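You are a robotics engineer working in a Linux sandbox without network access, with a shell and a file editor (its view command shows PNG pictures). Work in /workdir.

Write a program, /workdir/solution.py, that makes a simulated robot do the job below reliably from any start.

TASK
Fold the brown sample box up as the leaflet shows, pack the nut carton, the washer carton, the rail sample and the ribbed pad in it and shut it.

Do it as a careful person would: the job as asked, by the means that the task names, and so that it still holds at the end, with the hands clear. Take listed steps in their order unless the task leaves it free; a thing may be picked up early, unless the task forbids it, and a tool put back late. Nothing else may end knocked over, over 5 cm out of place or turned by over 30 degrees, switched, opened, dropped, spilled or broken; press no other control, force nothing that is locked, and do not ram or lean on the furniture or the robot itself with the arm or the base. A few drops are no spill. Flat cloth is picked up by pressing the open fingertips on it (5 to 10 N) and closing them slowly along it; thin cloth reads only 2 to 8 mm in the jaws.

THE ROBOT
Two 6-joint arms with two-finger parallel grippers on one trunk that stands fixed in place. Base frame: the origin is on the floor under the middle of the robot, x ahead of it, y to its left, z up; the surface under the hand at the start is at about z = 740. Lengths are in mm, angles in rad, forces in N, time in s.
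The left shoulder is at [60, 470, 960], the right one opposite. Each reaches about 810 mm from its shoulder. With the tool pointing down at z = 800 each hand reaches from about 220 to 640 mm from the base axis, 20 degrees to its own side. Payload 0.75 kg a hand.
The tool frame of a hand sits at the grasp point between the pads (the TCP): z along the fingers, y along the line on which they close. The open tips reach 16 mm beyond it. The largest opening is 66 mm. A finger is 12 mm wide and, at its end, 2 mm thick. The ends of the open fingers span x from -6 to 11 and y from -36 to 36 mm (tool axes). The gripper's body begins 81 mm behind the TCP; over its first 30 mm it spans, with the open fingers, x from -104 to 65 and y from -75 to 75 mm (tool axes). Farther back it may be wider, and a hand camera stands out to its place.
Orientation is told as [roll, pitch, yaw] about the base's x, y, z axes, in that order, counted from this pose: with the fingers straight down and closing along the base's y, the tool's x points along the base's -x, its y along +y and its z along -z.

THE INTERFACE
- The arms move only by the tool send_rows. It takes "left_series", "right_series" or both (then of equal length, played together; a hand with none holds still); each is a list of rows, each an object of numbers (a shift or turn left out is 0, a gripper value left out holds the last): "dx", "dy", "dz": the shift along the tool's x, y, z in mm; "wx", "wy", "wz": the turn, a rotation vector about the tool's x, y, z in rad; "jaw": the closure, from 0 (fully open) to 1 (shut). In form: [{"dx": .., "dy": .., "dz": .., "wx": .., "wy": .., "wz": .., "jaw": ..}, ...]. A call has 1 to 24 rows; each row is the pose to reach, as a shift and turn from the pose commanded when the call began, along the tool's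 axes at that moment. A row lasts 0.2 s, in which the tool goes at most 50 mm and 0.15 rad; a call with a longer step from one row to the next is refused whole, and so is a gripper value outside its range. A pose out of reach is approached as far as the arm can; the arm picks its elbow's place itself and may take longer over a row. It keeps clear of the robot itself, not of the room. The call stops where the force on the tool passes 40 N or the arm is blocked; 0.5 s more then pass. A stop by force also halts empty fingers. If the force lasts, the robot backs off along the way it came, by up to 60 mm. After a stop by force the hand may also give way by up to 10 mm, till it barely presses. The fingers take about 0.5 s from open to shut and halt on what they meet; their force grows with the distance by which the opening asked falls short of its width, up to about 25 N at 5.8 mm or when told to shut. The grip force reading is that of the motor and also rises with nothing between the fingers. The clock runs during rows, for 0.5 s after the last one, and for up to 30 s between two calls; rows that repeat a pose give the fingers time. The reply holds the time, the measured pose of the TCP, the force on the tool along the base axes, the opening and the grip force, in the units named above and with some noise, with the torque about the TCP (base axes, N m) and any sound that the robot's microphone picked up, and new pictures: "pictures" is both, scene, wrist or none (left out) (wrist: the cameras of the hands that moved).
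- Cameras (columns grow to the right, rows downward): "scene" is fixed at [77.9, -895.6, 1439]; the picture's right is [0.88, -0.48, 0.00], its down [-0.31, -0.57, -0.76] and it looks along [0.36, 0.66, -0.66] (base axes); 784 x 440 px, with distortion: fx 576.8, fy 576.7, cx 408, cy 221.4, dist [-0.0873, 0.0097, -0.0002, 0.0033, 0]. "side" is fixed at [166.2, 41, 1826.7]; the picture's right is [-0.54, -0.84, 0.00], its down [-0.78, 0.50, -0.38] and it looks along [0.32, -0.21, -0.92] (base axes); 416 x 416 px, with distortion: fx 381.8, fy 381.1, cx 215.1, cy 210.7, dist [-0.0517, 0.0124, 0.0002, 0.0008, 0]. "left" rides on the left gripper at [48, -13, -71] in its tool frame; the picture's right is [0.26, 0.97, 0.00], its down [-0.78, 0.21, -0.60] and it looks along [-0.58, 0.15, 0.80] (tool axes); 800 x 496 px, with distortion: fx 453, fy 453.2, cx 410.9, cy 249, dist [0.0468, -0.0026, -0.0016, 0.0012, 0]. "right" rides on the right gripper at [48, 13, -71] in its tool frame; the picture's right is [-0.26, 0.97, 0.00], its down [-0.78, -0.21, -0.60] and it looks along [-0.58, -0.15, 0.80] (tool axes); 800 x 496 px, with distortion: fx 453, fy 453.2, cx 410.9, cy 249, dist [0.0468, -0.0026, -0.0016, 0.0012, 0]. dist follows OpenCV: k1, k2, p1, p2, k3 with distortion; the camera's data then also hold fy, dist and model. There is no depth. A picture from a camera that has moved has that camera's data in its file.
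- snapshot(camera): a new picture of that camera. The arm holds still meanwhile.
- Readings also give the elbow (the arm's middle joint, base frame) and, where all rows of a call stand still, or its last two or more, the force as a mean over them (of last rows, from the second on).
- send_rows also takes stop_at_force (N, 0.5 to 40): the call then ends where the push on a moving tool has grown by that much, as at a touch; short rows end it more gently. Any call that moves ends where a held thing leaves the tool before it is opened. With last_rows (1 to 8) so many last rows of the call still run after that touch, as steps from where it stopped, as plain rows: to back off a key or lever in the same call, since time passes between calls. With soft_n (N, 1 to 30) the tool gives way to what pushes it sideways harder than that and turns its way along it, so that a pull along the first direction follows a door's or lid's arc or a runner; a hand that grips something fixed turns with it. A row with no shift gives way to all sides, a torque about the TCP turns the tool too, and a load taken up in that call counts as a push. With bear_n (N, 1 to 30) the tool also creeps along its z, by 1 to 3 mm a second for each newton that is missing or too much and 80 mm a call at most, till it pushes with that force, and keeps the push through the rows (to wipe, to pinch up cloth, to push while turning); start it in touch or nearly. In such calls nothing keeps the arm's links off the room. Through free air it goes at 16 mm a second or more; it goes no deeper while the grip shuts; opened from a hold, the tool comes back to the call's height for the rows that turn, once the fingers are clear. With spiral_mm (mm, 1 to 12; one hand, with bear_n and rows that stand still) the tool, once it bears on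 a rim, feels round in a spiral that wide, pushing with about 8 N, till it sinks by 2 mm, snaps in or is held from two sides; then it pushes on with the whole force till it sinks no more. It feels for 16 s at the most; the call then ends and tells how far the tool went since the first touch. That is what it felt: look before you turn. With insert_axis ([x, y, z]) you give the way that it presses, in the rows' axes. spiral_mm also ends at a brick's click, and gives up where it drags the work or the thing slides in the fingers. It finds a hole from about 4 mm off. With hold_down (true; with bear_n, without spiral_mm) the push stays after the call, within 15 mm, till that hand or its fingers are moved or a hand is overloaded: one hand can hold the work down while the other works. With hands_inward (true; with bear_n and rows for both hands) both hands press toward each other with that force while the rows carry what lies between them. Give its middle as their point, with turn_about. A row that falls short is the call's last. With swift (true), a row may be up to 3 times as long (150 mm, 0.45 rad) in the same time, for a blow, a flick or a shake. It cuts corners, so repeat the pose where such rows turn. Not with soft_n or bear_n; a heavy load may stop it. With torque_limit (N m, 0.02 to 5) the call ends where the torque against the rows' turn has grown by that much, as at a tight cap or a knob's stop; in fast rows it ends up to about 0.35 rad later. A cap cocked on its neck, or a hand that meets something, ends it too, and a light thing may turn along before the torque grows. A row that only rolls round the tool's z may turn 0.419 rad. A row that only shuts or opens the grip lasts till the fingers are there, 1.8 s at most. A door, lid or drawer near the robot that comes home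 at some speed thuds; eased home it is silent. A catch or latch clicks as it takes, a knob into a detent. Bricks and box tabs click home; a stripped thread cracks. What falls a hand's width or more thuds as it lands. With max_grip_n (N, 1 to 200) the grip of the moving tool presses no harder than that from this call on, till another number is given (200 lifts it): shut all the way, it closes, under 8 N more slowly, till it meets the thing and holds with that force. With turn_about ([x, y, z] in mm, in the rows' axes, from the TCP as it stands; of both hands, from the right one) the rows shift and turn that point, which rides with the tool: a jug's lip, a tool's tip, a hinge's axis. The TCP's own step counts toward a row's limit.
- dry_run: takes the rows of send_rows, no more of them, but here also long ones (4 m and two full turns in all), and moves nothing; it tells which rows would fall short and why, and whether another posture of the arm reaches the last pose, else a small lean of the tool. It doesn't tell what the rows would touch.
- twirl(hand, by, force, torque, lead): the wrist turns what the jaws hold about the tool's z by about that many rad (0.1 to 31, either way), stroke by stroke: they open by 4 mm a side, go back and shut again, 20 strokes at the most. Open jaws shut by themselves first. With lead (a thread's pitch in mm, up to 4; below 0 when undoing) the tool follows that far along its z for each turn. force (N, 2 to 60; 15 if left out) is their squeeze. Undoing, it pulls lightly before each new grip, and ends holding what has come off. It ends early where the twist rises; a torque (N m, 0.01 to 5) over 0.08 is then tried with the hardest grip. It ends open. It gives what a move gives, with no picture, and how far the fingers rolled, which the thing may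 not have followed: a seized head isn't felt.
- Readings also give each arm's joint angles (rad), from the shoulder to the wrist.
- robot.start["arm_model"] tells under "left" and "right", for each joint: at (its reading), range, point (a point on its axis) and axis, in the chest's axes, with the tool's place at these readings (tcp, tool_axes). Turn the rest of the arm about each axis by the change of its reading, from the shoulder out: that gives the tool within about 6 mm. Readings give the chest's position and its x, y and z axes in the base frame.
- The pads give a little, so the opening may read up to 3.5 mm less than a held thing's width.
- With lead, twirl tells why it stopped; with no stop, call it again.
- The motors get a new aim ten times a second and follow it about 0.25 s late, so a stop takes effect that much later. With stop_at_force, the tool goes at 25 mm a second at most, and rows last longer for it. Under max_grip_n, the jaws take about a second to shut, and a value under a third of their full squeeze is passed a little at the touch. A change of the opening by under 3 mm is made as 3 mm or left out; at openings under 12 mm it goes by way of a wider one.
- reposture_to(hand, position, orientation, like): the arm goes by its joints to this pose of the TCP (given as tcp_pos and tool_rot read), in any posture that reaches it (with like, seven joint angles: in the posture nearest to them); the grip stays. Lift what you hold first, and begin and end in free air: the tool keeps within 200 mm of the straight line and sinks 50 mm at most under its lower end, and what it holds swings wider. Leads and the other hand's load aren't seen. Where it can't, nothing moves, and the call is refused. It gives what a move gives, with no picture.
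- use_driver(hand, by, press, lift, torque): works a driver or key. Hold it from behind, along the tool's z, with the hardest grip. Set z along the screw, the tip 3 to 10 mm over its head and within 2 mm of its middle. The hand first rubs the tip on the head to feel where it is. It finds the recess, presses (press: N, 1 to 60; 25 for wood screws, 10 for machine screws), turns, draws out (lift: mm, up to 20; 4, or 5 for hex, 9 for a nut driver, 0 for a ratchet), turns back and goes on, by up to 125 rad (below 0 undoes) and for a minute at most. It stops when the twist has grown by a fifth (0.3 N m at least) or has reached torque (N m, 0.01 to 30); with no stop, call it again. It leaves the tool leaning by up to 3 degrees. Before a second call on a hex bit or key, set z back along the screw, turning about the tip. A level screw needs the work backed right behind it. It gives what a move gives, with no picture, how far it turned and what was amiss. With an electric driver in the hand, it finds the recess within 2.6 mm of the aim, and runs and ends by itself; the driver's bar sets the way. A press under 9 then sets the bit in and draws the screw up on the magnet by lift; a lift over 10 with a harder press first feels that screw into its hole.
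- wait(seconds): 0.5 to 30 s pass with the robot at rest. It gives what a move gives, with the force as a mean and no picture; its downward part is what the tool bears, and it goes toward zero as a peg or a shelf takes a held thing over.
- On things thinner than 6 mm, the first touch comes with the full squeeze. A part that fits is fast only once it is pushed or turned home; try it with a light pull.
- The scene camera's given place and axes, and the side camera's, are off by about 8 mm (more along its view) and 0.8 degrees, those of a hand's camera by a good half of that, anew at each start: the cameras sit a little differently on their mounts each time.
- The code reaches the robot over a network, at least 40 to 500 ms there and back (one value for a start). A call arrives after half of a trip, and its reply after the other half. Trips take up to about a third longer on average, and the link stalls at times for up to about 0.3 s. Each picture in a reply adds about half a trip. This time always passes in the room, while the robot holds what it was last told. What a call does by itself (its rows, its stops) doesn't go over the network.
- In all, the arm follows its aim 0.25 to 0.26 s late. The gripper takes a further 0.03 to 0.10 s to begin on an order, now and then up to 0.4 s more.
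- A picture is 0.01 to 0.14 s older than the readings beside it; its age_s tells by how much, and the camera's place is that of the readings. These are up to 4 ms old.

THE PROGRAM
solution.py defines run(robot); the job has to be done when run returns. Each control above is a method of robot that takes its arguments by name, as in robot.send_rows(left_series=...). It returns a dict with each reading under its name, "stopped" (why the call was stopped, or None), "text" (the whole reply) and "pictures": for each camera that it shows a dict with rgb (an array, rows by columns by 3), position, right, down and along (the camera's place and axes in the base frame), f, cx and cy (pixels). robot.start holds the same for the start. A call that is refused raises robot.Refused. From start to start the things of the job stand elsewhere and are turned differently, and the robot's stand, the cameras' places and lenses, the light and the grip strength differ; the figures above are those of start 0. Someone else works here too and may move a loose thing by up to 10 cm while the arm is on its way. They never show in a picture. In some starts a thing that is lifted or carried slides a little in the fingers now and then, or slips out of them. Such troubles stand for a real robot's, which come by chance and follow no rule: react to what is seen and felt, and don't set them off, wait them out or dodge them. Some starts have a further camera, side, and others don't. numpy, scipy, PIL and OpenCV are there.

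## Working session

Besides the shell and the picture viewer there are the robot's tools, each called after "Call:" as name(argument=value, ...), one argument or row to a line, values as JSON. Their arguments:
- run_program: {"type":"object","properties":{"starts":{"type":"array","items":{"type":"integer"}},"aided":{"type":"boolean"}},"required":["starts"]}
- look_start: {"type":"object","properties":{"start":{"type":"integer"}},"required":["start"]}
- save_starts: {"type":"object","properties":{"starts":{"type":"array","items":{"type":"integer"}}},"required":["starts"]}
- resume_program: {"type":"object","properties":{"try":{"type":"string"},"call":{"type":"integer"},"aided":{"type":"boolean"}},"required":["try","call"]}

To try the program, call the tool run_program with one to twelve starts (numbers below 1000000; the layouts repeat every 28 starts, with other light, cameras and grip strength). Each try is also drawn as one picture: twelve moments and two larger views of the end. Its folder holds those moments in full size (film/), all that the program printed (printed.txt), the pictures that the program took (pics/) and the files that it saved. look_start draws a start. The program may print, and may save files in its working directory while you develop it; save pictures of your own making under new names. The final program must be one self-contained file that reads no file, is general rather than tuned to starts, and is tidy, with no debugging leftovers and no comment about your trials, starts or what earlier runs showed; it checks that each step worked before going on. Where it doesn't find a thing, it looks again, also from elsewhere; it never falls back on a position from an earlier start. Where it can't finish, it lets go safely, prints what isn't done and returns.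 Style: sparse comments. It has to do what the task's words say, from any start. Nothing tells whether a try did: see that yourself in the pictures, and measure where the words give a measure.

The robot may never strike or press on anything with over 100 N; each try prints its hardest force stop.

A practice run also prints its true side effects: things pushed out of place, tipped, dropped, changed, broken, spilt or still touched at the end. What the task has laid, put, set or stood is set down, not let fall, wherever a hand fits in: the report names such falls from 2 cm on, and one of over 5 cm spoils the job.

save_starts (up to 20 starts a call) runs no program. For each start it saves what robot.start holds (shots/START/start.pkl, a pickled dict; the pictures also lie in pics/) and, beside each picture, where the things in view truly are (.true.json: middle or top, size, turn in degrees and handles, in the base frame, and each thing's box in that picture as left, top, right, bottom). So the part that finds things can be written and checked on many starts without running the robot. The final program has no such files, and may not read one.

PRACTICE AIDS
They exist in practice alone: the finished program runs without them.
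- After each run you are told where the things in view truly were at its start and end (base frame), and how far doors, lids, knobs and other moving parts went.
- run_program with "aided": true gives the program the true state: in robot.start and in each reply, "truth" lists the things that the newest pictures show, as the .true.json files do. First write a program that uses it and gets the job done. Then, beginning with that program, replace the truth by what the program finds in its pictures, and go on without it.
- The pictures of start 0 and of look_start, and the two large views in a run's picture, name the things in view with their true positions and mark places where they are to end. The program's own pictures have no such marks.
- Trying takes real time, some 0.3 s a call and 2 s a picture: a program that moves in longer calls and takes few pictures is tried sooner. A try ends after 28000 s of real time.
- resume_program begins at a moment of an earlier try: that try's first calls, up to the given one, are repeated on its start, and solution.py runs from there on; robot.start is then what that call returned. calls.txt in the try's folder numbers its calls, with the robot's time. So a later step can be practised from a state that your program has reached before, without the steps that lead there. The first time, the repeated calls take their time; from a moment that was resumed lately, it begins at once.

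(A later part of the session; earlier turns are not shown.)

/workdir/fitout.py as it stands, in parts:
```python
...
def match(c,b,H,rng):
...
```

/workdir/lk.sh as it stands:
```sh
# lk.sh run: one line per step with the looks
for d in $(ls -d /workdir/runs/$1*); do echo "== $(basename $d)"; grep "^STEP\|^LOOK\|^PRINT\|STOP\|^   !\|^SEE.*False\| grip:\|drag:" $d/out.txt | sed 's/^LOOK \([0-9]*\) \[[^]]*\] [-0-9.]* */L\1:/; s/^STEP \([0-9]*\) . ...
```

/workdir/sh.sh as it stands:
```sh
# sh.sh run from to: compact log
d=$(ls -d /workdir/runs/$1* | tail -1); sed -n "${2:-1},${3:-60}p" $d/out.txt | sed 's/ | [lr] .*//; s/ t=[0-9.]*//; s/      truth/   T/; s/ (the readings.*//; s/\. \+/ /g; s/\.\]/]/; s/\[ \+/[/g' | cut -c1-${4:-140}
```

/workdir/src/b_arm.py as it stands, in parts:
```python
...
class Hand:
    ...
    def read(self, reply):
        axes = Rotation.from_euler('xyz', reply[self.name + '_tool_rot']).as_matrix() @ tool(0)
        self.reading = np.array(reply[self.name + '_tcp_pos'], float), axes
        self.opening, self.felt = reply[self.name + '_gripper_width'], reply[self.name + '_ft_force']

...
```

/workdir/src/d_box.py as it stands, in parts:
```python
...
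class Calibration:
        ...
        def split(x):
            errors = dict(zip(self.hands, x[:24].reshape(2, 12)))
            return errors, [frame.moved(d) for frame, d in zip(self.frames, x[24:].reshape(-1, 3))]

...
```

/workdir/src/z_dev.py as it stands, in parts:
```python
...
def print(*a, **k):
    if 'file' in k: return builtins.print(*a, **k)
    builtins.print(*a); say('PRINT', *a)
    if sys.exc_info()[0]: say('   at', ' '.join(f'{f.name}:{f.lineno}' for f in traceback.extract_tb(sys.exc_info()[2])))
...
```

Call:
run_program(
  starts=[112,137,116,117,119,120],
  aided=true,
)

```text
start 112: the program ran to its end; ended at 943 s after 447 calls; force stops 0; side effects: none; picture: runs/060_start112/film.png
truly, at the start (base frame, mm): brown sample box middle [525.0, -217.0, 741.0], turned 9.0 degrees; nut carton middle [461.0, 194.0, 749.0], turned -152.0 degrees; brown sample box inside top [525.0, -215.0, 743.0], turned 9.0 degrees; washer carton middle [630.0, 160.0, 749.0], turned -177.0 degrees; rail sample middle [594.0, -459.0, 750.0], turned -110.0 degrees; ribbed pad middle [308.0, -489.0, 749.0], turned 8.0 degrees; brown sample box left lid wing middle [386.0, -36.0, 741.0], turned to 0.0 degrees (shut 90.0, open 0.0); brown sample box lid flap middle [482.0, 68.0, 741.0], turned to 0.0 degrees (shut 90.0, open 0.0); brown sample box lid middle [496.0, -23.0, 741.0], turned to 0.0 degrees (shut 90.0, open 0.0); brown sample box left back ear middle [391.0, -135.0, 741.0], turned to 0.0 degrees (shut 90.0, open 0.0); brown sample box back wall middle [510.0, -117.0, 741.0], turned to -0.0 degrees (shut 90.0, open 0.0); brown sample box left front ear middle [421.0, -336.0, 741.0], turned to -0.0 degrees (shut 90.0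, open 0.0); brown sample box left side middle [406.0, -235.0, 741.0], turned to 0.0 degrees (shut 90.0, open 0.0); brown sample box right lid wing middle [604.0, -3.0, 741.0], turned to 0.0 degrees (shut 90.0, open 0.0); brown sample box front wall middle [540.0, -316.0, 741.0], turned to -0.0 degrees (shut 90.0, open 0.0); brown sample box wall top middle [544.0, -343.0, 741.0], turned to -0.0 degrees (shut 90.0, open 0.0)
truly, at the end (base frame, mm): brown sample box middle [434.0, -44.0, 741.0], turned -4.0 degrees; nut carton middle [477.0, -26.0, 752.0], turned -97.0 degrees; brown sample box inside top [434.0, -42.0, 743.0], turned -4.0 degrees; washer carton middle [387.0, -3.0, 752.0], turned 83.0 degrees; rail sample middle [431.0, -25.0, 753.0], turned -95.0 degrees; ribbed pad middle [385.0, -81.0, 752.0], turned 175.0 degrees; brown sample box wall top middle [429.0, -117.0, 790.0], turned to 80.9 degrees (shut 90.0, open 0.0); brown sample box front wall middle [428.0, -121.0, 766.0], turned to 89.5 degrees (shut 90.0, open 0.0); brown sample box inner wall middle [429.0, -114.0, 767.0], turned to 98.2 degrees (shut 90.0, open 0.0); brown sample box left front ear middle [361.0, -112.0, 766.0], turned to 89.6 degrees (shut 90.0, open 0.0); brown sample box lid flap middle [429.0, -109.0, 763.0], turned to 84.6 degrees (shut 90.0, open 0.0); brown sample box right front ear middle [495.0, -123.0, 765.0], turned to 89.6 degrees (shut 90.0, open 0.0); brown sample box back wall middle [440.0, 33.0, 766.0], turned to 87.6 degrees (shut 90.0, open 0.0); locking pin middle [418.0, 405.0, 755.0], turned -90.0 degrees; post cap middle [520.0, 395.0, 750.0], turned -90.0 degrees; brown sample box lid middle [435.0, -37.0, 786.0], turned to 95.1 degrees (shut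 90.0, open 0.0)
truly, parts that move: brown sample box left lid wing turns from 90 (shut) to 0 (open) degrees: 0 at the start, 0 to 159.4 on the way, 94.3 at the end; brown sample box lid flap turns from 90 (shut) to 0 (open) degrees: 0 at the start, 0 to 115.4 on the way, 84.6 at the end; brown sample box lid turns from 90 (shut) to 0 (open) degrees: 0 at the start, -0.7 to 95.1 on the way, 95.1 at the end; brown sample box left back ear turns from 90 (shut) to 0 (open) degrees: 0 at the start, -27.3 to 148.5 on the way, 90 at the end; brown sample box back wall turns from 90 (shut) to 0 (open) degrees: -0 at the start, -0.2 to 90.5 on the way, 87.6 at the end; brown sample box left front ear turns from 90 (shut) to 0 (open) degrees: -0 at the start, -27.3 to 150.4 on the way, 89.6 at the end; brown sample box left side turns from 90 (shut) to 0 (open) degrees: 0 at the start, 0 to 145.9 on the way, 89.7 at the end; brown sample box right lid wing turns from 90 (shut) to 0 (open) degrees: 0 at the start, 0 to 158.1 on the way, 93.2 at the end
done 942.6

start 137: the program ran to its end; ended at 946 s after 399 calls; force stops 0; side effects: none; picture: runs/060_start137/film.png
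truly, at the start (base frame, mm): brown sample box middle [452.0, 12.0, 741.0], turned -16.0 degrees; nut carton middle [569.0, 337.0, 749.0], turned -22.0 degrees; brown sample box inside top [453.0, 13.0, 743.0], turned -16.0 degrees; washer carton middle [329.0, 337.0, 749.0], turned -29.0 degrees; rail sample middle [564.0, -271.0, 750.0], turned 149.0 degrees; ribbed pad middle [464.0, -322.0, 749.0], turned 116.0 degrees; brown sample box left back ear middle [364.0, 141.0, 741.0], turned to 0.0 degrees (shut 90.0, open 0.0); brown sample box left lid wing middle [401.0, 234.0, 741.0], turned to 0.0 degrees (shut 90.0, open 0.0); brown sample box back wall middle [480.0, 109.0, 741.0], turned to -0.0 degrees (shut 90.0, open 0.0); brown sample box left side middle [336.0, 45.0, 741.0], turned to 0.0 degrees (shut 90.0, open 0.0); brown sample box lid middle [506.0, 200.0, 741.0], turned to 0.0 degrees (shut 90.0, open 0.0); brown sample box left front ear middle [308.0, -54.0, 741.0], turned to -0.0 degrees (shut 90.0, open 0.0); brown sample box wall top middle [417.0, -112.0, 741.0], turned to -0.0 degrees (shut 90.0, open 0.0); brown sample box inner wall middle [410.0, -137.0, 741.0], turned to 0.0 degrees (shut 90.0, open 0.0); brown sample box front wall middle [425.0, -85.0, 741.0], turned to -0.0 degrees (shut 90.0, open 0.0); brown sample box lid flap middle [531.0, 288.0, 741.0], turned to 0.0 degrees (shut 90.0, open 0.0)
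truly, at the end (base frame, mm): brown sample box middle [408.0, -52.0, 741.0], turned -11.0 degrees; nut carton middle [462.0, -27.0, 752.0], turned -98.0 degrees; washer carton middle [369.0, -13.0, 752.0], turned -101.0 degrees; rail sample middle [412.0, -28.0, 753.0], turned -102.0 degrees; ribbed pad middle [356.0, -77.0, 752.0], turned 169.0 degrees; brown sample box wall top middle [394.0, -124.0, 790.0], turned to 80.7 degrees (shut 90.0, open 0.0); brown sample box front wall middle [394.0, -127.0, 766.0], turned to 89.5 degrees (shut 90.0, open 0.0); brown sample box inner wall middle [395.0, -120.0, 767.0], turned to 98.4 degrees (shut 90.0, open 0.0); brown sample box lid flap middle [396.0, -116.0, 765.0], turned to 86.1 degrees (shut 90.0, open 0.0); brown sample box left front ear middle [328.0, -111.0, 766.0], turned to 89.6 degrees (shut 90.0, open 0.0); brown sample box right front ear middle [460.0, -136.0, 766.0], turned to 89.6 degrees (shut 90.0, open 0.0); brown sample box back wall middle [422.0, 24.0, 766.0], turned to 88.2 degrees (shut 90.0, open 0.0); brown sample box lid middle [409.0, -45.0, 787.0], turned to 93.8 degrees (shut 90.0, open 0.0); brown sample box left back ear middle [353.0, 33.0, 766.0], turned to 89.5 degrees (shut 90.0, open 0.0); brown sample box right back ear middle [490.0, 7.0, 766.0], turned to 91.4 degrees (shut 90.0, open 0.0); brown sample box left lid wing middle [320.0, -31.0, 769.0], turned to 97.2 degrees (shut 90.0, open 0.0)
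truly, parts that move: brown sample box left back ear turns from 90 (shut) to 0 (open) degrees: 0 at the start, -24.9 to 149.8 on the way, 89.5 at the end; brown sample box left lid wing turns from 90 (shut) to 0 (open) degrees: 0 at the start, 0 to 163.6 on the way, 97.2 at the end; brown sample box back wall turns from 90 (shut) to 0 (open) degrees: -0 at the start, -0.1 to 90.6 on the way, 88.2 at the end; brown sample box left side turns from 90 (shut) to 0 (open) degrees: 0 at the start, 0 to 145.1 on the way, 89.5 at the end; brown sample box lid turns from 90 (shut) to 0 (open) degrees: 0 at the start, -0.1 to 93.8 on the way, 93.8 at the end; brown sample box left front ear turns from 90 (shut) to 0 (open) degrees: -0 at the start, -24.9 to 154 on the way, 89.6 at the end; brown sample box wall top turns from 90 (shut) to 0 (open) degrees: -0 at the start, -0.1 to 98.6 on the way, 80.7 at the end; brown sample box inner wall turns from 90 (shut) to 0 (open) degrees: 0 at the start, 0 to 109.5 on the way, 98.4 at the end
done 945.9

start 116: the program ran to its end; ended at 963 s after 453 calls; force stops 0; side effects: none; picture: runs/060_start116/film.png
truly, at the start (base frame, mm): brown sample box middle [463.0, -226.0, 741.0], turned 14.0 degrees; nut carton middle [635.0, 306.0, 749.0], turned -64.0 degrees; brown sample box inside top [463.0, -225.0, 743.0], turned 14.0 degrees; washer carton middle [329.0, 159.0, 749.0], turned 161.0 degrees; rail sample middle [354.0, -466.0, 750.0], turned -6.0 degrees; ribbed pad middle [532.0, -494.0, 749.0], turned 24.0 degrees; brown sample box lid flap middle [392.0, 52.0, 741.0], turned to 0.0 degrees (shut 90.0, open 0.0); brown sample box lid middle [414.0, -36.0, 741.0], turned to 0.0 degrees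 (shut 90.0, open 0.0); brown sample box left lid wing middle [307.0, -61.0, 741.0], turned to 0.0 degrees (shut 90.0, open 0.0); brown sample box right lid wing middle [520.0, -6.0, 741.0], turned to 0.0 degrees (shut 90.0, open 0.0); brown sample box back wall middle [438.0, -129.0, 741.0], turned to -0.0 degrees (shut 90.0, open 0.0); brown sample box left back ear middle [322.0, -159.0, 741.0], turned to 0.0 degrees (shut 90.0, open 0.0); brown sample box inner wall middle [502.0, -376.0, 741.0], turned to 0.0 degrees (shut 90.0, open 0.0); brown sample box left front ear middle [372.0, -356.0, 741.0], turned to -0.0 degrees (shut 90.0, open 0.0); brown sample box wall top middle [496.0, -350.0, 741.0], turned to -0.0 degrees (shut 90.0, open 0.0); brown sample box front wall middle [489.0, -324.0, 741.0], turned to -0.0 degrees (shut 90.0, open 0.0)
truly, at the end (base frame, mm): brown sample box middle [423.0, -50.0, 741.0], turned -7.0 degrees; nut carton middle [474.0, -21.0, 752.0], turned -95.0 degrees; brown sample box inside top [423.0, -48.0, 743.0], turned -7.0 degrees; washer carton middle [382.0, -10.0, 752.0], turned 83.0 degrees; rail sample middle [429.0, -33.0, 753.0], turned 83.0 degrees; ribbed pad middle [375.0, -81.0, 752.0], turned 82.0 degrees; brown sample box wall top middle [413.0, -123.0, 790.0], turned to 79.5 degrees (shut 90.0, open 0.0); brown sample box front wall middle [413.0, -126.0, 766.0], turned to 89.5 degrees (shut 90.0, open 0.0); brown sample box inner wall middle [414.0, -119.0, 767.0], turned to 99.5 degrees (shut 90.0, open 0.0); brown sample box left front ear middle [346.0, -114.0, 766.0], turned to 89.6 degrees (shut 90.0, open 0.0); brown sample box lid flap middle [414.0, -115.0, 763.0], turned to 84.7 degrees (shut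 90.0, open 0.0); brown sample box right front ear middle [480.0, -132.0, 766.0], turned to 89.6 degrees (shut 90.0, open 0.0); brown sample box back wall middle [432.0, 27.0, 766.0], turned to 87.6 degrees (shut 90.0, open 0.0); brown sample box lid middle [423.0, -43.0, 786.0], turned to 95.0 degrees (shut 90.0, open 0.0); locking pin middle [418.0, 405.0, 755.0], turned -90.0 degrees; post cap middle [520.0, 395.0, 750.0], turned -90.0 degrees
truly, parts that move: brown sample box lid flap turns from 90 (shut) to 0 (open) degrees: 0 at the start, 0 to 116 on the way, 84.7 at the end; brown sample box lid turns from 90 (shut) to 0 (open) degrees: 0 at the start, -0.3 to 95 on the way, 95 at the end; brown sample box left lid wing turns from 90 (shut) to 0 (open) degrees: 0 at the start, 0 to 156.6 on the way, 92.7 at the end; brown sample box right lid wing turns from 90 (shut) to 0 (open) degrees: 0 at the start, 0 to 159.3 on the way, 93.9 at the end; brown sample box back wall turns from 90 (shut) to 0 (open) degrees: -0 at the start, -0.2 to 90.5 on the way, 87.6 at the end; brown sample box left back ear turns from 90 (shut) to 0 (open) degrees: 0 at the start, -31 to 149.9 on the way, 89.5 at the end; brown sample box inner wall turns from 90 (shut) to 0 (open) degrees: 0 at the start, -0.6 to 110.5 on the way, 99.5 at the end; brown sample box left front ear turns from 90 (shut) to 0 (open) degrees: -0 at the start, -31 to 149.5 on the way, 89.6 at the end
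done 962.5

start 117: the program ran to its end; ended at 1030 s after 440 calls; force stops 0; side effects: none; picture: runs/060_start117/film.png
truly, at the start (base frame, mm): brown sample box middle [362.0, -121.0, 741.0], turned 9.0 degrees; nut carton middle [423.0, 237.0, 749.0], turned 84.0 degrees; brown sample box inside top [362.0, -119.0, 743.0], turned 9.0 degrees; washer carton middle [543.0, 234.0, 749.0], turned 1.0 degrees; rail sample middle [424.0, -364.0, 750.0], turned -153.0 degrees; ribbed pad middle [515.0, -359.0, 749.0], turned -169.0 degrees; brown sample box inner wall middle [386.0, -274.0, 741.0], turned to 0.0 degrees (shut 90.0, open 0.0); brown sample box wall top middle [382.0, -247.0, 741.0], turned to -0.0 degrees (shut 90.0, open 0.0); brown sample box front wall middle [378.0, -220.0, 741.0], turned to -0.0 degrees (shut 90.0, open 0.0); brown sample box lid middle [331.0, 73.0, 741.0], turned to 0.0 degrees (shut 90.0, open 0.0); brown sample box lid flap middle [317.0, 163.0, 741.0], turned to 0.0 degrees (shut 90.0, open 0.0); brown sample box right front ear middle [497.0, -203.0, 741.0], turned to -0.0 degrees (shut 90.0, open 0.0); brown sample box right lid wing middle [439.0, 93.0, 741.0], turned to 0.0 degrees (shut 90.0, open 0.0); brown sample box left front ear middle [259.0, -241.0, 741.0], turned to -0.0 degrees (shut 90.0, open 0.0); brown sample box back wall middle [346.0, -21.0, 741.0], turned to -0.0 degrees (shut 90.0, open 0.0); brown sample box left lid wing middle [222.0, 59.0, 741.0], turned to 0.0 degrees (shut 90.0, open 0.0)
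truly, at the end (base frame, mm): brown sample box middle [401.0, -52.0, 741.0], turned -10.0 degrees; nut carton middle [454.0, -26.0, 752.0], turned 82.0 degrees; brown sample box inside top [401.0, -51.0, 743.0], turned -10.0 degrees; washer carton middle [363.0, -13.0, 752.0], turned -100.0 degrees; rail sample middle [407.0, -30.0, 753.0], turned -100.0 degrees; ribbed pad middle [354.0, -79.0, 752.0], turned -100.0 degrees; brown sample box wall top middle [388.0, -125.0, 790.0], turned to 80.2 degrees (shut 90.0, open 0.0); brown sample box front wall middle [387.0, -128.0, 766.0], turned to 89.5 degrees (shut 90.0, open 0.0); brown sample box inner wall middle [389.0, -121.0, 767.0], turned to 98.8 degrees (shut 90.0, open 0.0); brown sample box lid flap middle [389.0, -117.0, 765.0], turned to 86.5 degrees (shut 90.0, open 0.0); brown sample box left front ear middle [322.0, -113.0, 766.0], turned to 89.6 degrees (shut 90.0, open 0.0); brown sample box right front ear middle [454.0, -137.0, 766.0], turned to 89.6 degrees (shut 90.0, open 0.0); brown sample box back wall middle [415.0, 23.0, 766.0], turned to 88.5 degrees (shut 90.0, open 0.0); brown sample box lid middle [402.0, -46.0, 787.0], turned to 93.4 degrees (shut 90.0, open 0.0); brown sample box left back ear middle [346.0, 32.0, 766.0], turned to 90.2 degrees (shut 90.0, open 0.0); brown sample box right back ear middle [483.0, 7.0, 766.0], turned to 89.5 degrees (shut 90.0, open 0.0)
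truly, parts that move: brown sample box inner wall turns from 90 (shut) to 0 (open) degrees: 0 at the start, 0 to 109.7 on the way, 98.8 at the end; brown sample box wall top turns from 90 (shut) to 0 (open) degrees: -0 at the start, -0.1 to 99 on the way, 80.2 at the end; brown sample box front wall turns from 90 (shut) to 0 (open) degrees: -0 at the start, -0 to 90.7 on the way, 89.5 at the end; brown sample box lid turns from 90 (shut) to 0 (open) degrees: 0 at the start, -0.1 to 93.4 on the way, 93.4 at the end; brown sample box lid flap turns from 90 (shut) to 0 (open) degrees: 0 at the start, 0 to 120.1 on the way, 86.5 at the end; brown sample box right front ear turns from 90 (shut) to 0 (open) degrees: -0 at the start, -14.4 to 145.2 on the way, 89.6 at the end; brown sample box right lid wing turns from 90 (shut) to 0 (open) degrees: 0 at the start, 0 to 158.2 on the way, 93.6 at the end; brown sample box left front ear turns from 90 (shut) to 0 (open) degrees: -0 at the start, -28.9 to 150.1 on the way, 89.6 at the end
done 1029.6

start 119: the program ran to its end; ended at 918 s after 391 calls; force stops 0; side effects: none; picture: runs/060_start119/film.png
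truly, at the start (base frame, mm): brown sample box middle [346.0, -161.0, 741.0], turned 0.0 degrees; nut carton middle [545.0, 228.0, 749.0], turned -160.0 degrees; brown sample box inside top [346.0, -159.0, 743.0], turned 0.0 degrees; washer carton middle [404.0, 347.0, 749.0], turned -89.0 degrees; rail sample middle [376.0, -385.0, 750.0], turned -83.0 degrees; ribbed pad middle [545.0, -321.0, 749.0], turned -179.0 degrees; brown sample box lid middle [347.0, 35.0, 741.0], turned to 0.0 degrees (shut 90.0, open 0.0); brown sample box lid flap middle [347.0, 126.0, 741.0], turned to 0.0 degrees (shut 90.0, open 0.0); brown sample box back wall middle [346.0, -60.0, 741.0], turned to -0.0 degrees (shut 90.0, open 0.0); brown sample box right lid wing middle [457.0, 38.0, 741.0], turned to 0.0 degrees (shut 90.0, open 0.0); brown sample box left lid wing middle [237.0, 39.0, 741.0], turned to 0.0 degrees (shut 90.0, open 0.0); brown sample box right back ear middle [467.0, -61.0, 741.0], turned to 0.0 degrees (shut 90.0, open 0.0); brown sample box left back ear middle [226.0, -60.0, 741.0], turned to 0.0 degrees (shut 90.0, open 0.0); brown sample box front wall middle [346.0, -262.0, 741.0], turned to -0.0 degrees (shut 90.0, open 0.0); brown sample box wall top middle [346.0, -289.0, 741.0], turned to -0.0 degrees (shut 90.0, open 0.0); brown sample box inner wall middle [346.0, -316.0, 741.0], turned to 0.0 degrees (shut 90.0, open 0.0)
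truly, at the end (base frame, mm): brown sample box middle [398.0, -59.0, 741.0], turned -8.0 degrees; nut carton middle [449.0, -35.0, 752.0], turned 84.0 degrees; brown sample box inside top [399.0, -58.0, 743.0], turned -8.0 degrees; washer carton middle [359.0, -19.0, 752.0], turned -98.0 degrees; rail sample middle [404.0, -37.0, 753.0], turned -98.0 degrees; ribbed pad middle [350.0, -88.0, 752.0], turned -98.0 degrees; brown sample box wall top middle [388.0, -132.0, 790.0], turned to 81.3 degrees (shut 90.0, open 0.0); brown sample box front wall middle [387.0, -135.0, 766.0], turned to 89.5 degrees (shut 90.0, open 0.0); brown sample box inner wall middle [388.0, -128.0, 767.0], turned to 97.8 degrees (shut 90.0, open 0.0); brown sample box left front ear middle [321.0, -122.0, 766.0], turned to 89.6 degrees (shut 90.0, open 0.0); brown sample box lid flap middle [389.0, -124.0, 763.0], turned to 85.9 degrees (shut 90.0, open 0.0); brown sample box right front ear middle [455.0, -142.0, 766.0], turned to 89.6 degrees (shut 90.0, open 0.0); brown sample box back wall middle [409.0, 17.0, 766.0], turned to 88.6 degrees (shut 90.0, open 0.0); brown sample box lid middle [399.0, -53.0, 786.0], turned to 94.1 degrees (shut 90.0, open 0.0); brown sample box left back ear middle [340.0, 23.0, 766.0], turned to 89.5 degrees (shut 90.0, open 0.0); brown sample box right back ear middle [478.0, 3.0, 766.0], turned to 90.3 degrees (shut 90.0, open 0.0)
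truly, parts that move: brown sample box lid turns from 90 (shut) to 0 (open) degrees: 0 at the start, -0.2 to 94.1 on the way, 94.1 at the end; brown sample box lid flap turns from 90 (shut) to 0 (open) degrees: 0 at the start, 0 to 117.4 on the way, 85.9 at the end; brown sample box back wall turns from 90 (shut) to 0 (open) degrees: -0 at the start, -0.1 to 90.5 on the way, 88.6 at the end; brown sample box right lid wing turns from 90 (shut) to 0 (open) degrees: 0 at the start, 0 to 157.6 on the way, 93 at the end; brown sample box left lid wing turns from 90 (shut) to 0 (open) degrees: 0 at the start, 0 to 159.5 on the way, 94.5 at the end; brown sample box right back ear turns from 90 (shut) to 0 (open) degrees: 0 at the start, -19 to 152.3 on the way, 90.3 at the end; brown sample box left back ear turns from 90 (shut) to 0 (open) degrees: 0 at the start, -28.4 to 151.3 on the way, 89.5 at the end; brown sample box front wall turns from 90 (shut) to 0 (open) degrees: -0 at the start, -0.1 to 90.7 on the way, 89.5 at the end
done 917.3

start 120: the program ran to its end; ended at 881 s after 370 calls; force stops 0; side effects: none; picture: runs/060_start120/film.png
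truly, at the start (base frame, mm): brown sample box middle [396.0, 34.0, 741.0], turned 13.0 degrees; nut carton middle [561.0, 354.0, 749.0], turned -140.0 degrees; brown sample box inside top [396.0, 36.0, 743.0], turned 13.0 degrees; washer carton middle [450.0, 396.0, 749.0], turned -82.0 degrees; rail sample middle [393.0, -331.0, 750.0], turned -5.0 degrees; ribbed pad middle [591.0, -336.0, 749.0], turned -175.0 degrees; brown sample box inner wall middle [431.0, -117.0, 741.0], turned to 0.0 degrees (shut 90.0, open 0.0); brown sample box wall top middle [425.0, -91.0, 741.0], turned to -0.0 degrees (shut 90.0, open 0.0); brown sample box left front ear middle [302.0, -93.0, 741.0], turned to -0.0 degrees (shut 90.0, open 0.0); brown sample box front wall middle [419.0, -64.0, 741.0], turned to -0.0 degrees (shut 90.0, open 0.0); brown sample box left side middle [279.0, 7.0, 741.0], turned to 0.0 degrees (shut 90.0, open 0.0); brown sample box right front ear middle [537.0, -39.0, 741.0], turned to -0.0 degrees (shut 90.0, open 0.0); brown sample box back wall middle [374.0, 132.0, 741.0], turned to -0.0 degrees (shut 90.0, open 0.0); brown sample box lid middle [352.0, 225.0, 741.0], turned to 0.0 degrees (shut 90.0, open 0.0); brown sample box left lid wing middle [244.0, 203.0, 741.0], turned to 0.0 degrees (shut 90.0, open 0.0); brown sample box left back ear middle [256.0, 105.0, 741.0], turned to 0.0 degrees (shut 90.0, open 0.0)
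truly, at the end (base frame, mm): brown sample box middle [407.0, -54.0, 741.0], turned -9.0 degrees; nut carton middle [459.0, -27.0, 752.0], turned 83.0 degrees; brown sample box inside top [407.0, -52.0, 743.0], turned -9.0 degrees; washer carton middle [369.0, -12.0, 752.0], turned -100.0 degrees; rail sample middle [410.0, -34.0, 753.0], turned 81.0 degrees; ribbed pad middle [357.0, -78.0, 752.0], turned -99.0 degrees; brown sample box wall top middle [396.0, -126.0, 790.0], turned to 80.9 degrees (shut 90.0, open 0.0); brown sample box front wall middle [395.0, -130.0, 766.0], turned to 89.5 degrees (shut 90.0, open 0.0); brown sample box inner wall middle [396.0, -123.0, 767.0], turned to 98.2 degrees (shut 90.0, open 0.0); brown sample box left front ear middle [329.0, -116.0, 766.0], turned to 89.6 degrees (shut 90.0, open 0.0); brown sample box lid flap middle [397.0, -118.0, 765.0], turned to 86.1 degrees (shut 90.0, open 0.0); brown sample box right front ear middle [462.0, -137.0, 766.0], turned to 89.6 degrees (shut 90.0, open 0.0); brown sample box back wall middle [419.0, 23.0, 766.0], turned to 88.2 degrees (shut 90.0, open 0.0); brown sample box lid middle [408.0, -47.0, 787.0], turned to 93.8 degrees (shut 90.0, open 0.0); brown sample box left back ear middle [350.0, 30.0, 766.0], turned to 89.5 degrees (shut 90.0, open 0.0); brown sample box right back ear middle [487.0, 7.0, 766.0], turned to 90.3 degrees (shut 90.0, open 0.0)
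truly, parts that move: brown sample box inner wall turns from 90 (shut) to 0 (open) degrees: 0 at the start, 0 to 109.3 on the way, 98.2 at the end; brown sample box wall top turns from 90 (shut) to 0 (open) degrees: -0 at the start, -0.1 to 97.9 on the way, 80.9 at the end; brown sample box left front ear turns from 90 (shut) to 0 (open) degrees: -0 at the start, -26.9 to 153.1 on the way, 89.6 at the end; brown sample box front wall turns from 90 (shut) to 0 (open) degrees: -0 at the start, -0.1 to 90.6 on the way, 89.5 at the end; brown sample box left side turns from 90 (shut) to 0 (open) degrees: 0 at the start, 0 to 145.8 on the way, 89.5 at the end; brown sample box right front ear turns from 90 (shut) to 0 (open) degrees: -0 at the start, -20.7 to 144.1 on the way, 89.6 at the end; brown sample box back wall turns from 90 (shut) to 0 (open) degrees: -0 at the start, -0.2 to 90.5 on the way, 88.2 at the end; brown sample box lid turns from 90 (shut) to 0 (open) degrees: 0 at the start, -0.1 to 93.8 on the way, 93.8 at the end
done 880.6
```

```bash
cd /workdir; sh lk.sh 060 330 | grep -v "^S0\|^S[789]\|^S10\|^$" | sed 's/L[0-9]*: */ /g; s/  */ /g'; for d in runs/060*; do echo $(basename $d) $(awk '/^STEP/{s=$2; f=1} /^LOOK/{ if(f){ match($0,/\[[^]]*\] [-0-9.]*/); printf "S%s%s ", s, substr($0,RSTART,RLENGTH); f=0} }' $d/out.txt | sed 's/\.[0-9]\?//g; s/  */ /g; s/ \]/]/g; s/\[ /[/g' | cut -c1-210); done
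```

```text
== 060_start112
S1 G g g D d d d 
S2 side1=30/28? side1=86/85? fe1=-6/-6? be1=-6/-6? side-1=31/29? side-1=87/87? fe-1=-12/-12? be-1=-12/-12? 
S3 fe-1=90/88? fe1=84/82? be-1=88/88? be1=84/84? 
S4 fw=0/0? top=1/-0? fw=0/0? top=4/4? fw=0/0? top=11/10? fw=49/49? top=74/57? in=0/15 heard: click, click fw=106/90? 
S5 wing1=33/30? wing1=94/93? wing-1=37/38? wing-1=96/94? flap=36/38? flap=57/57? 
S6 bw=37/36? lid=0/16? be1=84/90 be1=84/90 
S11 bw=88/88? lid=96/95? wing1=99/93 PRINT done 942.6 
== 060_start116
S1 g g g D d d d 
S2 side1=32/30? side1=86/84? fe1=-2/-1? be1=0/-1? side-1=0/0? side-1=38/34? side-1=89/88? fe-1=-15/-15? be-1=-15/-15? 
S3 fe-1=90/88? fe1=84/83? be-1=88/89? be1=86/87? 
S4 d d d d fw=0/0? top=0/-0? fw=0/0? top=0/1? fw=0/2? top=10/5? fw=0/5? top=16/6? fw=51/52? top=72/57? in=0/12 heard: click, click fw=90/90? 
S5 wing1=40/38? wing1=96/94? wing-1=36/39? wing-1=95/93? flap=38/40? flap=57/58? 
S6 bw=37/36? lid=0/15? 
S11 bw=88/88? lid=94/95? PRINT done 962.5 
== 060_start117
S1 G g g D d d d 
S2 side1=33/31? side1=85/84? fe1=-1/-1? be1=0/-1? side-1=45/43? side-1=88/88? fe-1=-13/-14? be-1=-13/-14? 
S3 fe-1=92/89? fe1=88/86? be-1=90/91? be1=84/84? 
S4 fw=0/0? top=0/0? fw=0/0? top=17/14? fw=52/52? top=67/57? in=0/9 heard: click, click fw=110/90? 
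S5 wing1=39/37? wing1=96/94? wing-1=39/38? wing-1=96/95? flap=40/43? flap=59/60? 
S6 bw=38/37? lid=0/16? be1=84/90 be1=84/90 
S11 be1=84/90 bw=88/88? lid=94/93? PRINT done 1029.6 
== 060_start119
S1 G g g d d d d 
S2 side1=33/31? side1=86/85? fe1=-7/-7? be1=-8/-7? side-1=41/37? side-1=88/88? fe-1=-13/-13? be-1=-13/-13? 
S3 fe-1=92/90? fe1=86/85? be-1=88/90? be1=90/90? 
S4 fw=0/0? top=-0/-0? fw=0/1? top=19/15? fw=64/51? top=61/57? in=0/11 heard: click, click fw=90/90? 
S5 wing1=39/37? wing1=96/93? wing-1=39/39? wing-1=96/95? flap=40/42? flap=58/59? 
S6 bw=38/37? lid=0/16? 
S11 bw=89/89? lid=92/94? PRINT done 917.3 
== 060_start120
S1 D d d d 
S2 side1=32/31? side1=87/85? fe1=-10/-8? be1=-8/-8? side-1=38/36? side-1=87/87? fe-1=-12/-12? be-1=-11/-12? 
S3 fe-1=94/91? fe1=88/85? be-1=88/89? be1=86/86? 
S4 fw=0/0? top=2/-0? fw=0/0? top=18/7? in=0/10 fw=106/49? top=-44/56? in=0/11 STOP stopped in row 4 (right hand): the held thing left the tool; the commanded pose is heard: click, click fw=90/90? 
S5 wing1=31/30? wing1=94/92? wing-1=40/38? wing-1=95/93? flap=44/44? flap=58/58? 
S6 bw=33/36? lid=5/15? 
S11 bw=88/88? lid=94/94? PRINT done 880.6 
== 060_start137
S1 G g g d d d d 
S2 side1=35/32? side1=87/85? fe1=-8/-7? be1=-8/-7? side-1=36/33? side-1=87/86? fe-1=-11/-11? be-1=-10/-11? 
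S3 fe-1=94/91? fe1=86/84? be-1=88/89? be1=92/92? 
S4 fw=0/0? top=0/-0? fw=0/1? top=17/12? fw=64/52? top=61/57? in=0/10 heard: click, click fw=89/90? 
S5 wing1=31/29? wing1=91/88? wing-1=41/40? wing-1=99/97? flap=34/37? flap=58/59? 
S6 bw=33/36? lid=6/15? 
S11 bw=89/88? lid=90/94? PRINT done 945.9 
060_start112 S2[405 -39] -7 S3[408 -38] -6 S4[411 -35] -6 S5[410 -32] -7 S6[409 -33] -8 S7[407 -40] -8 S8[417 -38] -5 S9[419 -39] -5 S10[419 -38] -5 S11[420 -38] -5
060_start116 S2[406 -45] -6 S3[415 -43] -3 S4[412 -46] -5 S5[413 -41] -6 S6[412 -42] -6 S7[415 -44] -6 S8[413 -43] -7 S9[413 -43] -7 S10[414 -42] -7 S11[415 -43] -7
060_start117 S2[403 -43] -8 S3[404 -42] -8 S4[405 -42] -7 S5[405 -41] -8 S6[404 -42] -9 S7[406 -44] -8 S8[405 -42] -9 S9[405 -42] -9 S10[405 -41] -9 S11[406 -41] -9
060_start119 S2[401 -50] -6 S3[402 -48] -6 S4[404 -47] -5 S5[403 -49] -6 S6[403 -49] -7 S7[406 -49] -7 S8[405 -47] -7 S9[405 -50] -7 S10[405 -47] -7 S11[405 -47] -7
060_start120 S2[405 -46] -7 S3[405 -45] -7 S4[407 -45] -7 S5[407 -46] -8 S6[406 -46] -8 S7[409 -46] -8 S8[407 -48] -8 S9[408 -46] -8 S10[407 -45] -8 S11[408 -45] -8
060_start137 S2[408 -43] -9 S3[410 -43] -9 S4[413 -43] -9 S5[412 -43] -9 S6[412 -44] -10 S7[412 -44] -10 S8[411 -43] -10 S9[412 -43] -10 S10[412 -41] -10 S11[412 -41] -10
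```

```bash
cd /workdir && cat > mv.py <<'E'
# item movements by the truth, with the caller at that time
import sys,glob,re,numpy as np
for pre in sys.argv[1:]:
  for d in sorted(glob.glob('/workdir/runs/'+pre+'*')):
    L=open(d+'/out.txt').read().split('\n'); last={}; o=[]
    for i,l in enumerate(L):
        if 'truth' in l:
            nx=next((re.match(r'#(\d+) (\w+)',x) for x in L[i:] if x.startswith('#')),None)
            for m in re.finditer(r'(nut|washer|rail|ribbed|box|leaflet) \[(.*?)\] (-?\d+)/(\S+?)(,|$)',l):
                p=np.array(m[2].split(','),float); a=int(m[3])
                if m[1] in last and nx:
                    dp=np.linalg.norm(p-last[m[1]][0]); da=abs((a-last[m[1]][1]+90)%180-90)
                    own=nx[2] in ('travel','set_down','grip') and m[1]!='box' or nx[2]=='drag' and m[1]=='box'
                    if (dp>7 or da>5) and not own or m[4] not in('0','None') and float(m[4])>12: o.append(f"#{nx[1]} {nx[2]} {m[1]} {dp:.0f}mm {da}deg tilt{m[4]} z{p[2]:.0f}")
                last[m[1]]=p,a
    print(d[-8:],' | '.join(o)[:700])
E
python3 mv.py 056 057 060; sh lk.sh 060 200 | grep  "^S[789]\|^S10" | sed 's/L[0-9]*: */ /g; s/  */ /g; s/be1=84.90//' | tr '\n' ' '
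```

```text
start118 
start123 
start131 #265 bend box 7mm 3deg tilt0 z742
start132 #24 approach nut 47mm 0deg tilt0 z750 | #26 approach nut 10mm 0deg tilt0 z749 | #26 approach nut 35mm 7deg tilt0 z749 | #448 tuck_lid box 8mm 1deg tilt0 z741
start112 #147 lift box 9mm 4deg tilt0 z741 | #155 lift box 12mm 5deg tilt0 z741 | #293 lift box 13mm 6deg tilt0 z742 | #302 lift box 16mm 7deg tilt0 z742 | #311 lift box 21mm 7deg tilt0 z742 | #318 lift box 16mm 9deg tilt0 z742 | #320 lift box 8mm 0deg tilt0 z742 | #327 lift box 16mm 7deg tilt0 z742 | #336 lift box 12mm 6deg tilt0 z742 | #338 lift box 9mm 0deg tilt0 z742 | #345 lift box 11mm 5deg tilt0 z742 | #354 lift box 12mm 5deg tilt0 z742 | #365 let_go box 11mm 2deg tilt0 z742 | #378 lift box 33mm 5deg tilt1 z743
start113 #128 lift box 8mm 3deg tilt0 z741
start114 #119 lift box 9mm 3deg tilt0 z741
start130 #95 lift box 7mm 2deg tilt0 z741 | #286 set_down nut 45mm 2deg tilt14 z787 | #287 set_down nut 22mm 1deg tilt20 z765 | #288 set_down nut 5mm 0deg tilt18 z763
start137 #132 lift box 9mm 0deg tilt0 z741 | #193 lift box 16mm 0deg tilt0 z741 | #272 lift box 16mm 0deg tilt0 z741 | #351 lift box 14mm 1deg tilt0 z741
start138 #316 approach nut 61mm 0deg tilt0 z749 | #403 tuck_lid box 13mm 2deg tilt0 z741 | #403 tuck_lid nut 12mm 2deg tilt0 z752 | #403 tuck_lid washer 10mm 1deg tilt0 z752 | #403 tuck_lid rail 12mm 1deg tilt0 z753 | #403 tuck_lid ribbed 12mm 2deg tilt0 z752 | #403 tuck_lid box 7mm 1deg tilt0 z741 | #403 tuck_lid washer 8mm 0deg tilt0 z752 | #403 tuck_lid rail 7mm 1deg tilt0 z753 | #403 tuck_lid ribbed 8mm 1deg tilt0 z752 | #404 tuck_lid box 9mm 1deg tilt0 z741 | #404 tuck_lid nut 9mm 0deg tilt0 z752 | #404 tuck_lid washer 8mm 0deg tilt0 z752 | #404 tuck_lid rail 8mm 1deg tilt0 z753 | #404 tuck_lid ribbed 8mm 1deg tilt0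 z752 | #405 tuck_lid box 8mm 0deg tilt0 z741 | #405 tuck_lid nut 8mm 0deg tilt0 
start112 #323 approach box 11mm 3deg tilt0 z741 | #323 approach nut 51mm 0deg tilt0 z749 | #338 set_down nut 42mm 4deg tilt14 z790 | #339 set_down nut 22mm 1deg tilt29 z768 | #340 set_down nut 4mm 0deg tilt26 z767 | #355 travel nut 43mm 2deg tilt31 z829 | #356 set_down nut 53mm 0deg tilt31 z776 | #357 set_down nut 9mm 0deg tilt31 z767 | #433 tuck_lid box 11mm 2deg tilt0 z741 | #433 tuck_lid nut 11mm 2deg tilt0 z752 | #433 tuck_lid washer 8mm 2deg tilt0 z752 | #433 tuck_lid rail 11mm 2deg tilt0 z753 | #433 tuck_lid ribbed 10mm 2deg tilt0 z752 | #435 tuck_lid box 8mm 2deg tilt0 z741 | #435 tuck_lid nut 9mm 2deg tilt0 z752 | #435 tuck_lid washer 7mm 2deg tilt0 z752 | #435 tuck_lid rail 8mm 2deg tilt0 z7
start116 #439 tuck_lid box 12mm 2deg tilt0 z741 | #439 tuck_lid nut 12mm 2deg tilt0 z752 | #439 tuck_lid washer 11mm 1deg tilt0 z752 | #439 tuck_lid rail 12mm 1deg tilt0 z753 | #439 tuck_lid ribbed 11mm 1deg tilt0 z752 | #441 tuck_lid box 11mm 2deg tilt0 z741 | #441 tuck_lid nut 12mm 1deg tilt0 z752 | #441 tuck_lid washer 10mm 1deg tilt0 z752 | #441 tuck_lid rail 11mm 1deg tilt0 z753 | #441 tuck_lid ribbed 10mm 1deg tilt0 z752
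start117 
start119 
start120 
start137 #335 approach rail 71mm 23deg tilt0 z750
S7 SEE 324 nut carton False [544.0, 263.0, 749.0] -152.0 g g g bw=35/28 g g g wing1=99/93  S8 g g g wing1=99/93  S9 g g g  S10 g g g  S7 g g g  S8 g g g  S9 g g g  S10 g g g  S7 g g g   S8 SEE 330 washer carton False [564.0, 310.0, 749.0] 1.0 SEE 337 washer carton False [564.0, 310.0, 749.0] 1.0 SEE 344 washer carton False [564.0, 310.0, 749.0] 1.0 SEE 351 washer carton False [564.0, S9 g g g   S10 g g g   S7 g g g  S8 g g g  S9 g g g  S10 g g g  S7 g g g  S8 g g g  S9 g g g  S10 g g g  S7 g g g  S8 g g g  S9 SEE 336 rail sample False [540.0, -360.0, 750.0] 172.0 g g g  S10 g g g  
```

```bash
cd /workdir && sed -n '/^STEP 7/,/^STEP 8/p' runs/060_start112/out.txt | sed 's/ t=[0-9.]*//; s/      truth/   T/; s/\. \+/ /g; s/\.\]/]/; s/\[ \+/[/g' | cut -c1-170
```

```text
STEP 7 pack the nut carton 318
#319 travel:1006 r [372 -288 170] lag [1.3 -1.7  0.3] w64.6
#320 approach:1036 l [465 201 212] lag [1.4 -0.4 -0.8] w63.9
   T box [416, -33, 741] -8/0
#321 travel:1006 l [526 254 102] lag [-1.1 -1.3 -1.4] w63.9
SEE 322 nut carton [583.1 284.9] 27 (62, 42, 19) 2.95 [587.0, 291.0, 749.0] -152.0
   T box [409, -41, 741] -11/0, nut [544, 263, 749] -152/0
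#323 approach:1040 l [546 266 48] lag [-0.3 -1.2 -0.4] w63.9
SEE 324 nut carton False [544.0, 263.0, 749.0] -152.0
#325 travel:1006 l [479 322 250] lag [-0.1 -0 -1.4] w63.9
SEE 326 nut carton [541.1 259.8] 27 (62, 42, 19) 2.88 [544.0, 263.0, 749.0] -152.0
#327 approach:1036 l [479 322 250] lag [-0.3 -0 -1.3] w63.9
#329 travel:1006 l [600 290 101] lag [-1.8 -1.7 -3.2] w63.9
SEE 330 nut carton [539.9 260.2] 27 (62, 42, 19) 2.80 [544.0, 263.0, 749.0] -152.0
#331 approach:1040 l [577 280 48] lag [-0.4 -3.3 -1.2] w63.9
SEE 332 nut carton [540.3 259.6] 29 (62, 42, 19) 2.93 [544.0, 263.0, 749.0] -152.0
#333 grip:1064 l [540 260 8] lag [-1 -3.4 -1.2] w63.9
   T nut [545, 262, 750] -152/0
#334 grip:1065 l [540 260 8] lag [-1.3 -3.1 -2.9] w41.8
   T nut [546, 262, 790] -152/0
#335 grip:1069 l [540 260 46] lag [-0.4 -2.5  0.2] w41.8
   T nut [468, -1, 875] -98/8, back wall=31
   T nut [468, 2, 831] -98/8
#337 travel:1006 l [460 -6 90] lag [-0.7  1.9 -1.3] w41.8
   T box [409, -42, 741] -12/0, nut [466, -8, 790] -94/14, right back ear=100, right side=92
#338 set_down:1083 l [460 -9 38] lag [-3.7 -6.6  9.4] w41.1
   T box [412, -36, 741] -9/0, nut [465, -4, 768] -93/29, right back ear=87, back wall=28
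#339 set_down:1085 l [460 -9 22] lag [-4 -3.5  2.4] w41.1
   T box [415, -40, 741] -9/0, nut [468, -7, 767] -93/26
#340 set_down:1086 l [460 -9 12] lag [-0.8 -6.7 11 ] w41.1
   T nut [470, -8, 752] -97/0
#341 set_down:1087 l [460 -9 12] lag [-0.8 -7.1 11.4] w51.3
   T lid=-0
#342 set_down:1090 l [460 -9 82] lag [-0.9 -1.6  0.7] w51.3
#343 travel:1006 l [429 300 226] lag [-1.4  1.6 -2.1] w51.3
#344 rise:896 r [372 -288 170] lag [-0.5 -2.1 -3.5] w64.6
#345 look:972 r [46 -23 130] lag [1.4 -1.4 -3.7] w64.6
LOOK 346 [407.1 -40.8] -8.7 back wall=35/28
SEE 346 nut carton [462.4  -7.4] 82 (62, 42, 19) 2.77 [470.0, -8.0, 752.0] -97.0
#347 approach:1036 r [452 -60 130] lag [1.1 -1.5 -3.7] w64.6
#348 travel:1006 r [450 -98 78] lag [0.3 -2.2 -2.6] w64.6
SEE 349 nut carton [462.5  -6.7] 82 (62, 42, 19) 2.84 [470.0, -8.0, 752.0] -97.0
   T box [418, -41, 741] -8/0, nut [472, -8, 752] -96/0
#350 approach:1040 r [455 -59 35] lag [0.1 -0.7 -2.3] w64.6
SEE 351 nut carton [465 -5.4] 86 (62, 42, 19) 2.84 [472.0, -8.0, 752.0] -96.0
   T box [424, -44, 741] -5/0, nut [476, -9, 752] -93/0
#352 grip:1064 r [465 -5 13] lag [-0.6 -0.6 -2.6] w53.4
   T box [423, -44, 741] -5/0, nut [472, -8, 753] -95/0
#353 grip:1065 r [465 -5 13] lag [0.6 -0.6 -2.8] w41.1
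   T nut [472, -8, 787] -95/1
#354 grip:1069 r [465 -5 51] lag [-0.3 -0.9 -6.1] w41.1
   T nut [466, -17, 829] -97/31
#355 travel:1006 r [457 -16 89] lag [1.2 -0.7 -3.2] w41.1
   T nut [465, -18, 776] -97/31
#356 set_down:1083 r [457 -16 37] lag [0.9 -1.4 -4.5] w41.1
   T box [424, -43, 741] -5/0, nut [466, -17, 767] -97/31
#357 set_down:1085 r [457 -16 21] lag [2.1 0.2 2.7] w41.1
   T box [427, -38, 741] -5/0, nut [467, -19, 755] -99/4
#358 set_down:1086 r [457 -16 11] lag [2.9 -2.4 -0.7] w41.1
   T nut [467, -20, 752] -99/0
#359 set_down:1087 r [457 -16 11] lag [0.8 -3.9 -6.4] w51.0
#360 set_down:1090 r [457 -16 81] lag [1.6 -1.5 -2.7] w51.3
#361 rise:896 r [457 -16 121] lag [2.4 -1.3 -2.3] w51.3
#362 look:972 r [46 -22 130] lag [3 -1.8 -2.3] w66.0
LOOK 363 [418 -38.6] -5.3 wing1=99/93
SEE 363 nut carton [460 -19.7] 81 (62, 42, 19) 2.87 [467.0, -20.0, 752.0] -99.0
STEP 8 pack the washer carton 363
```

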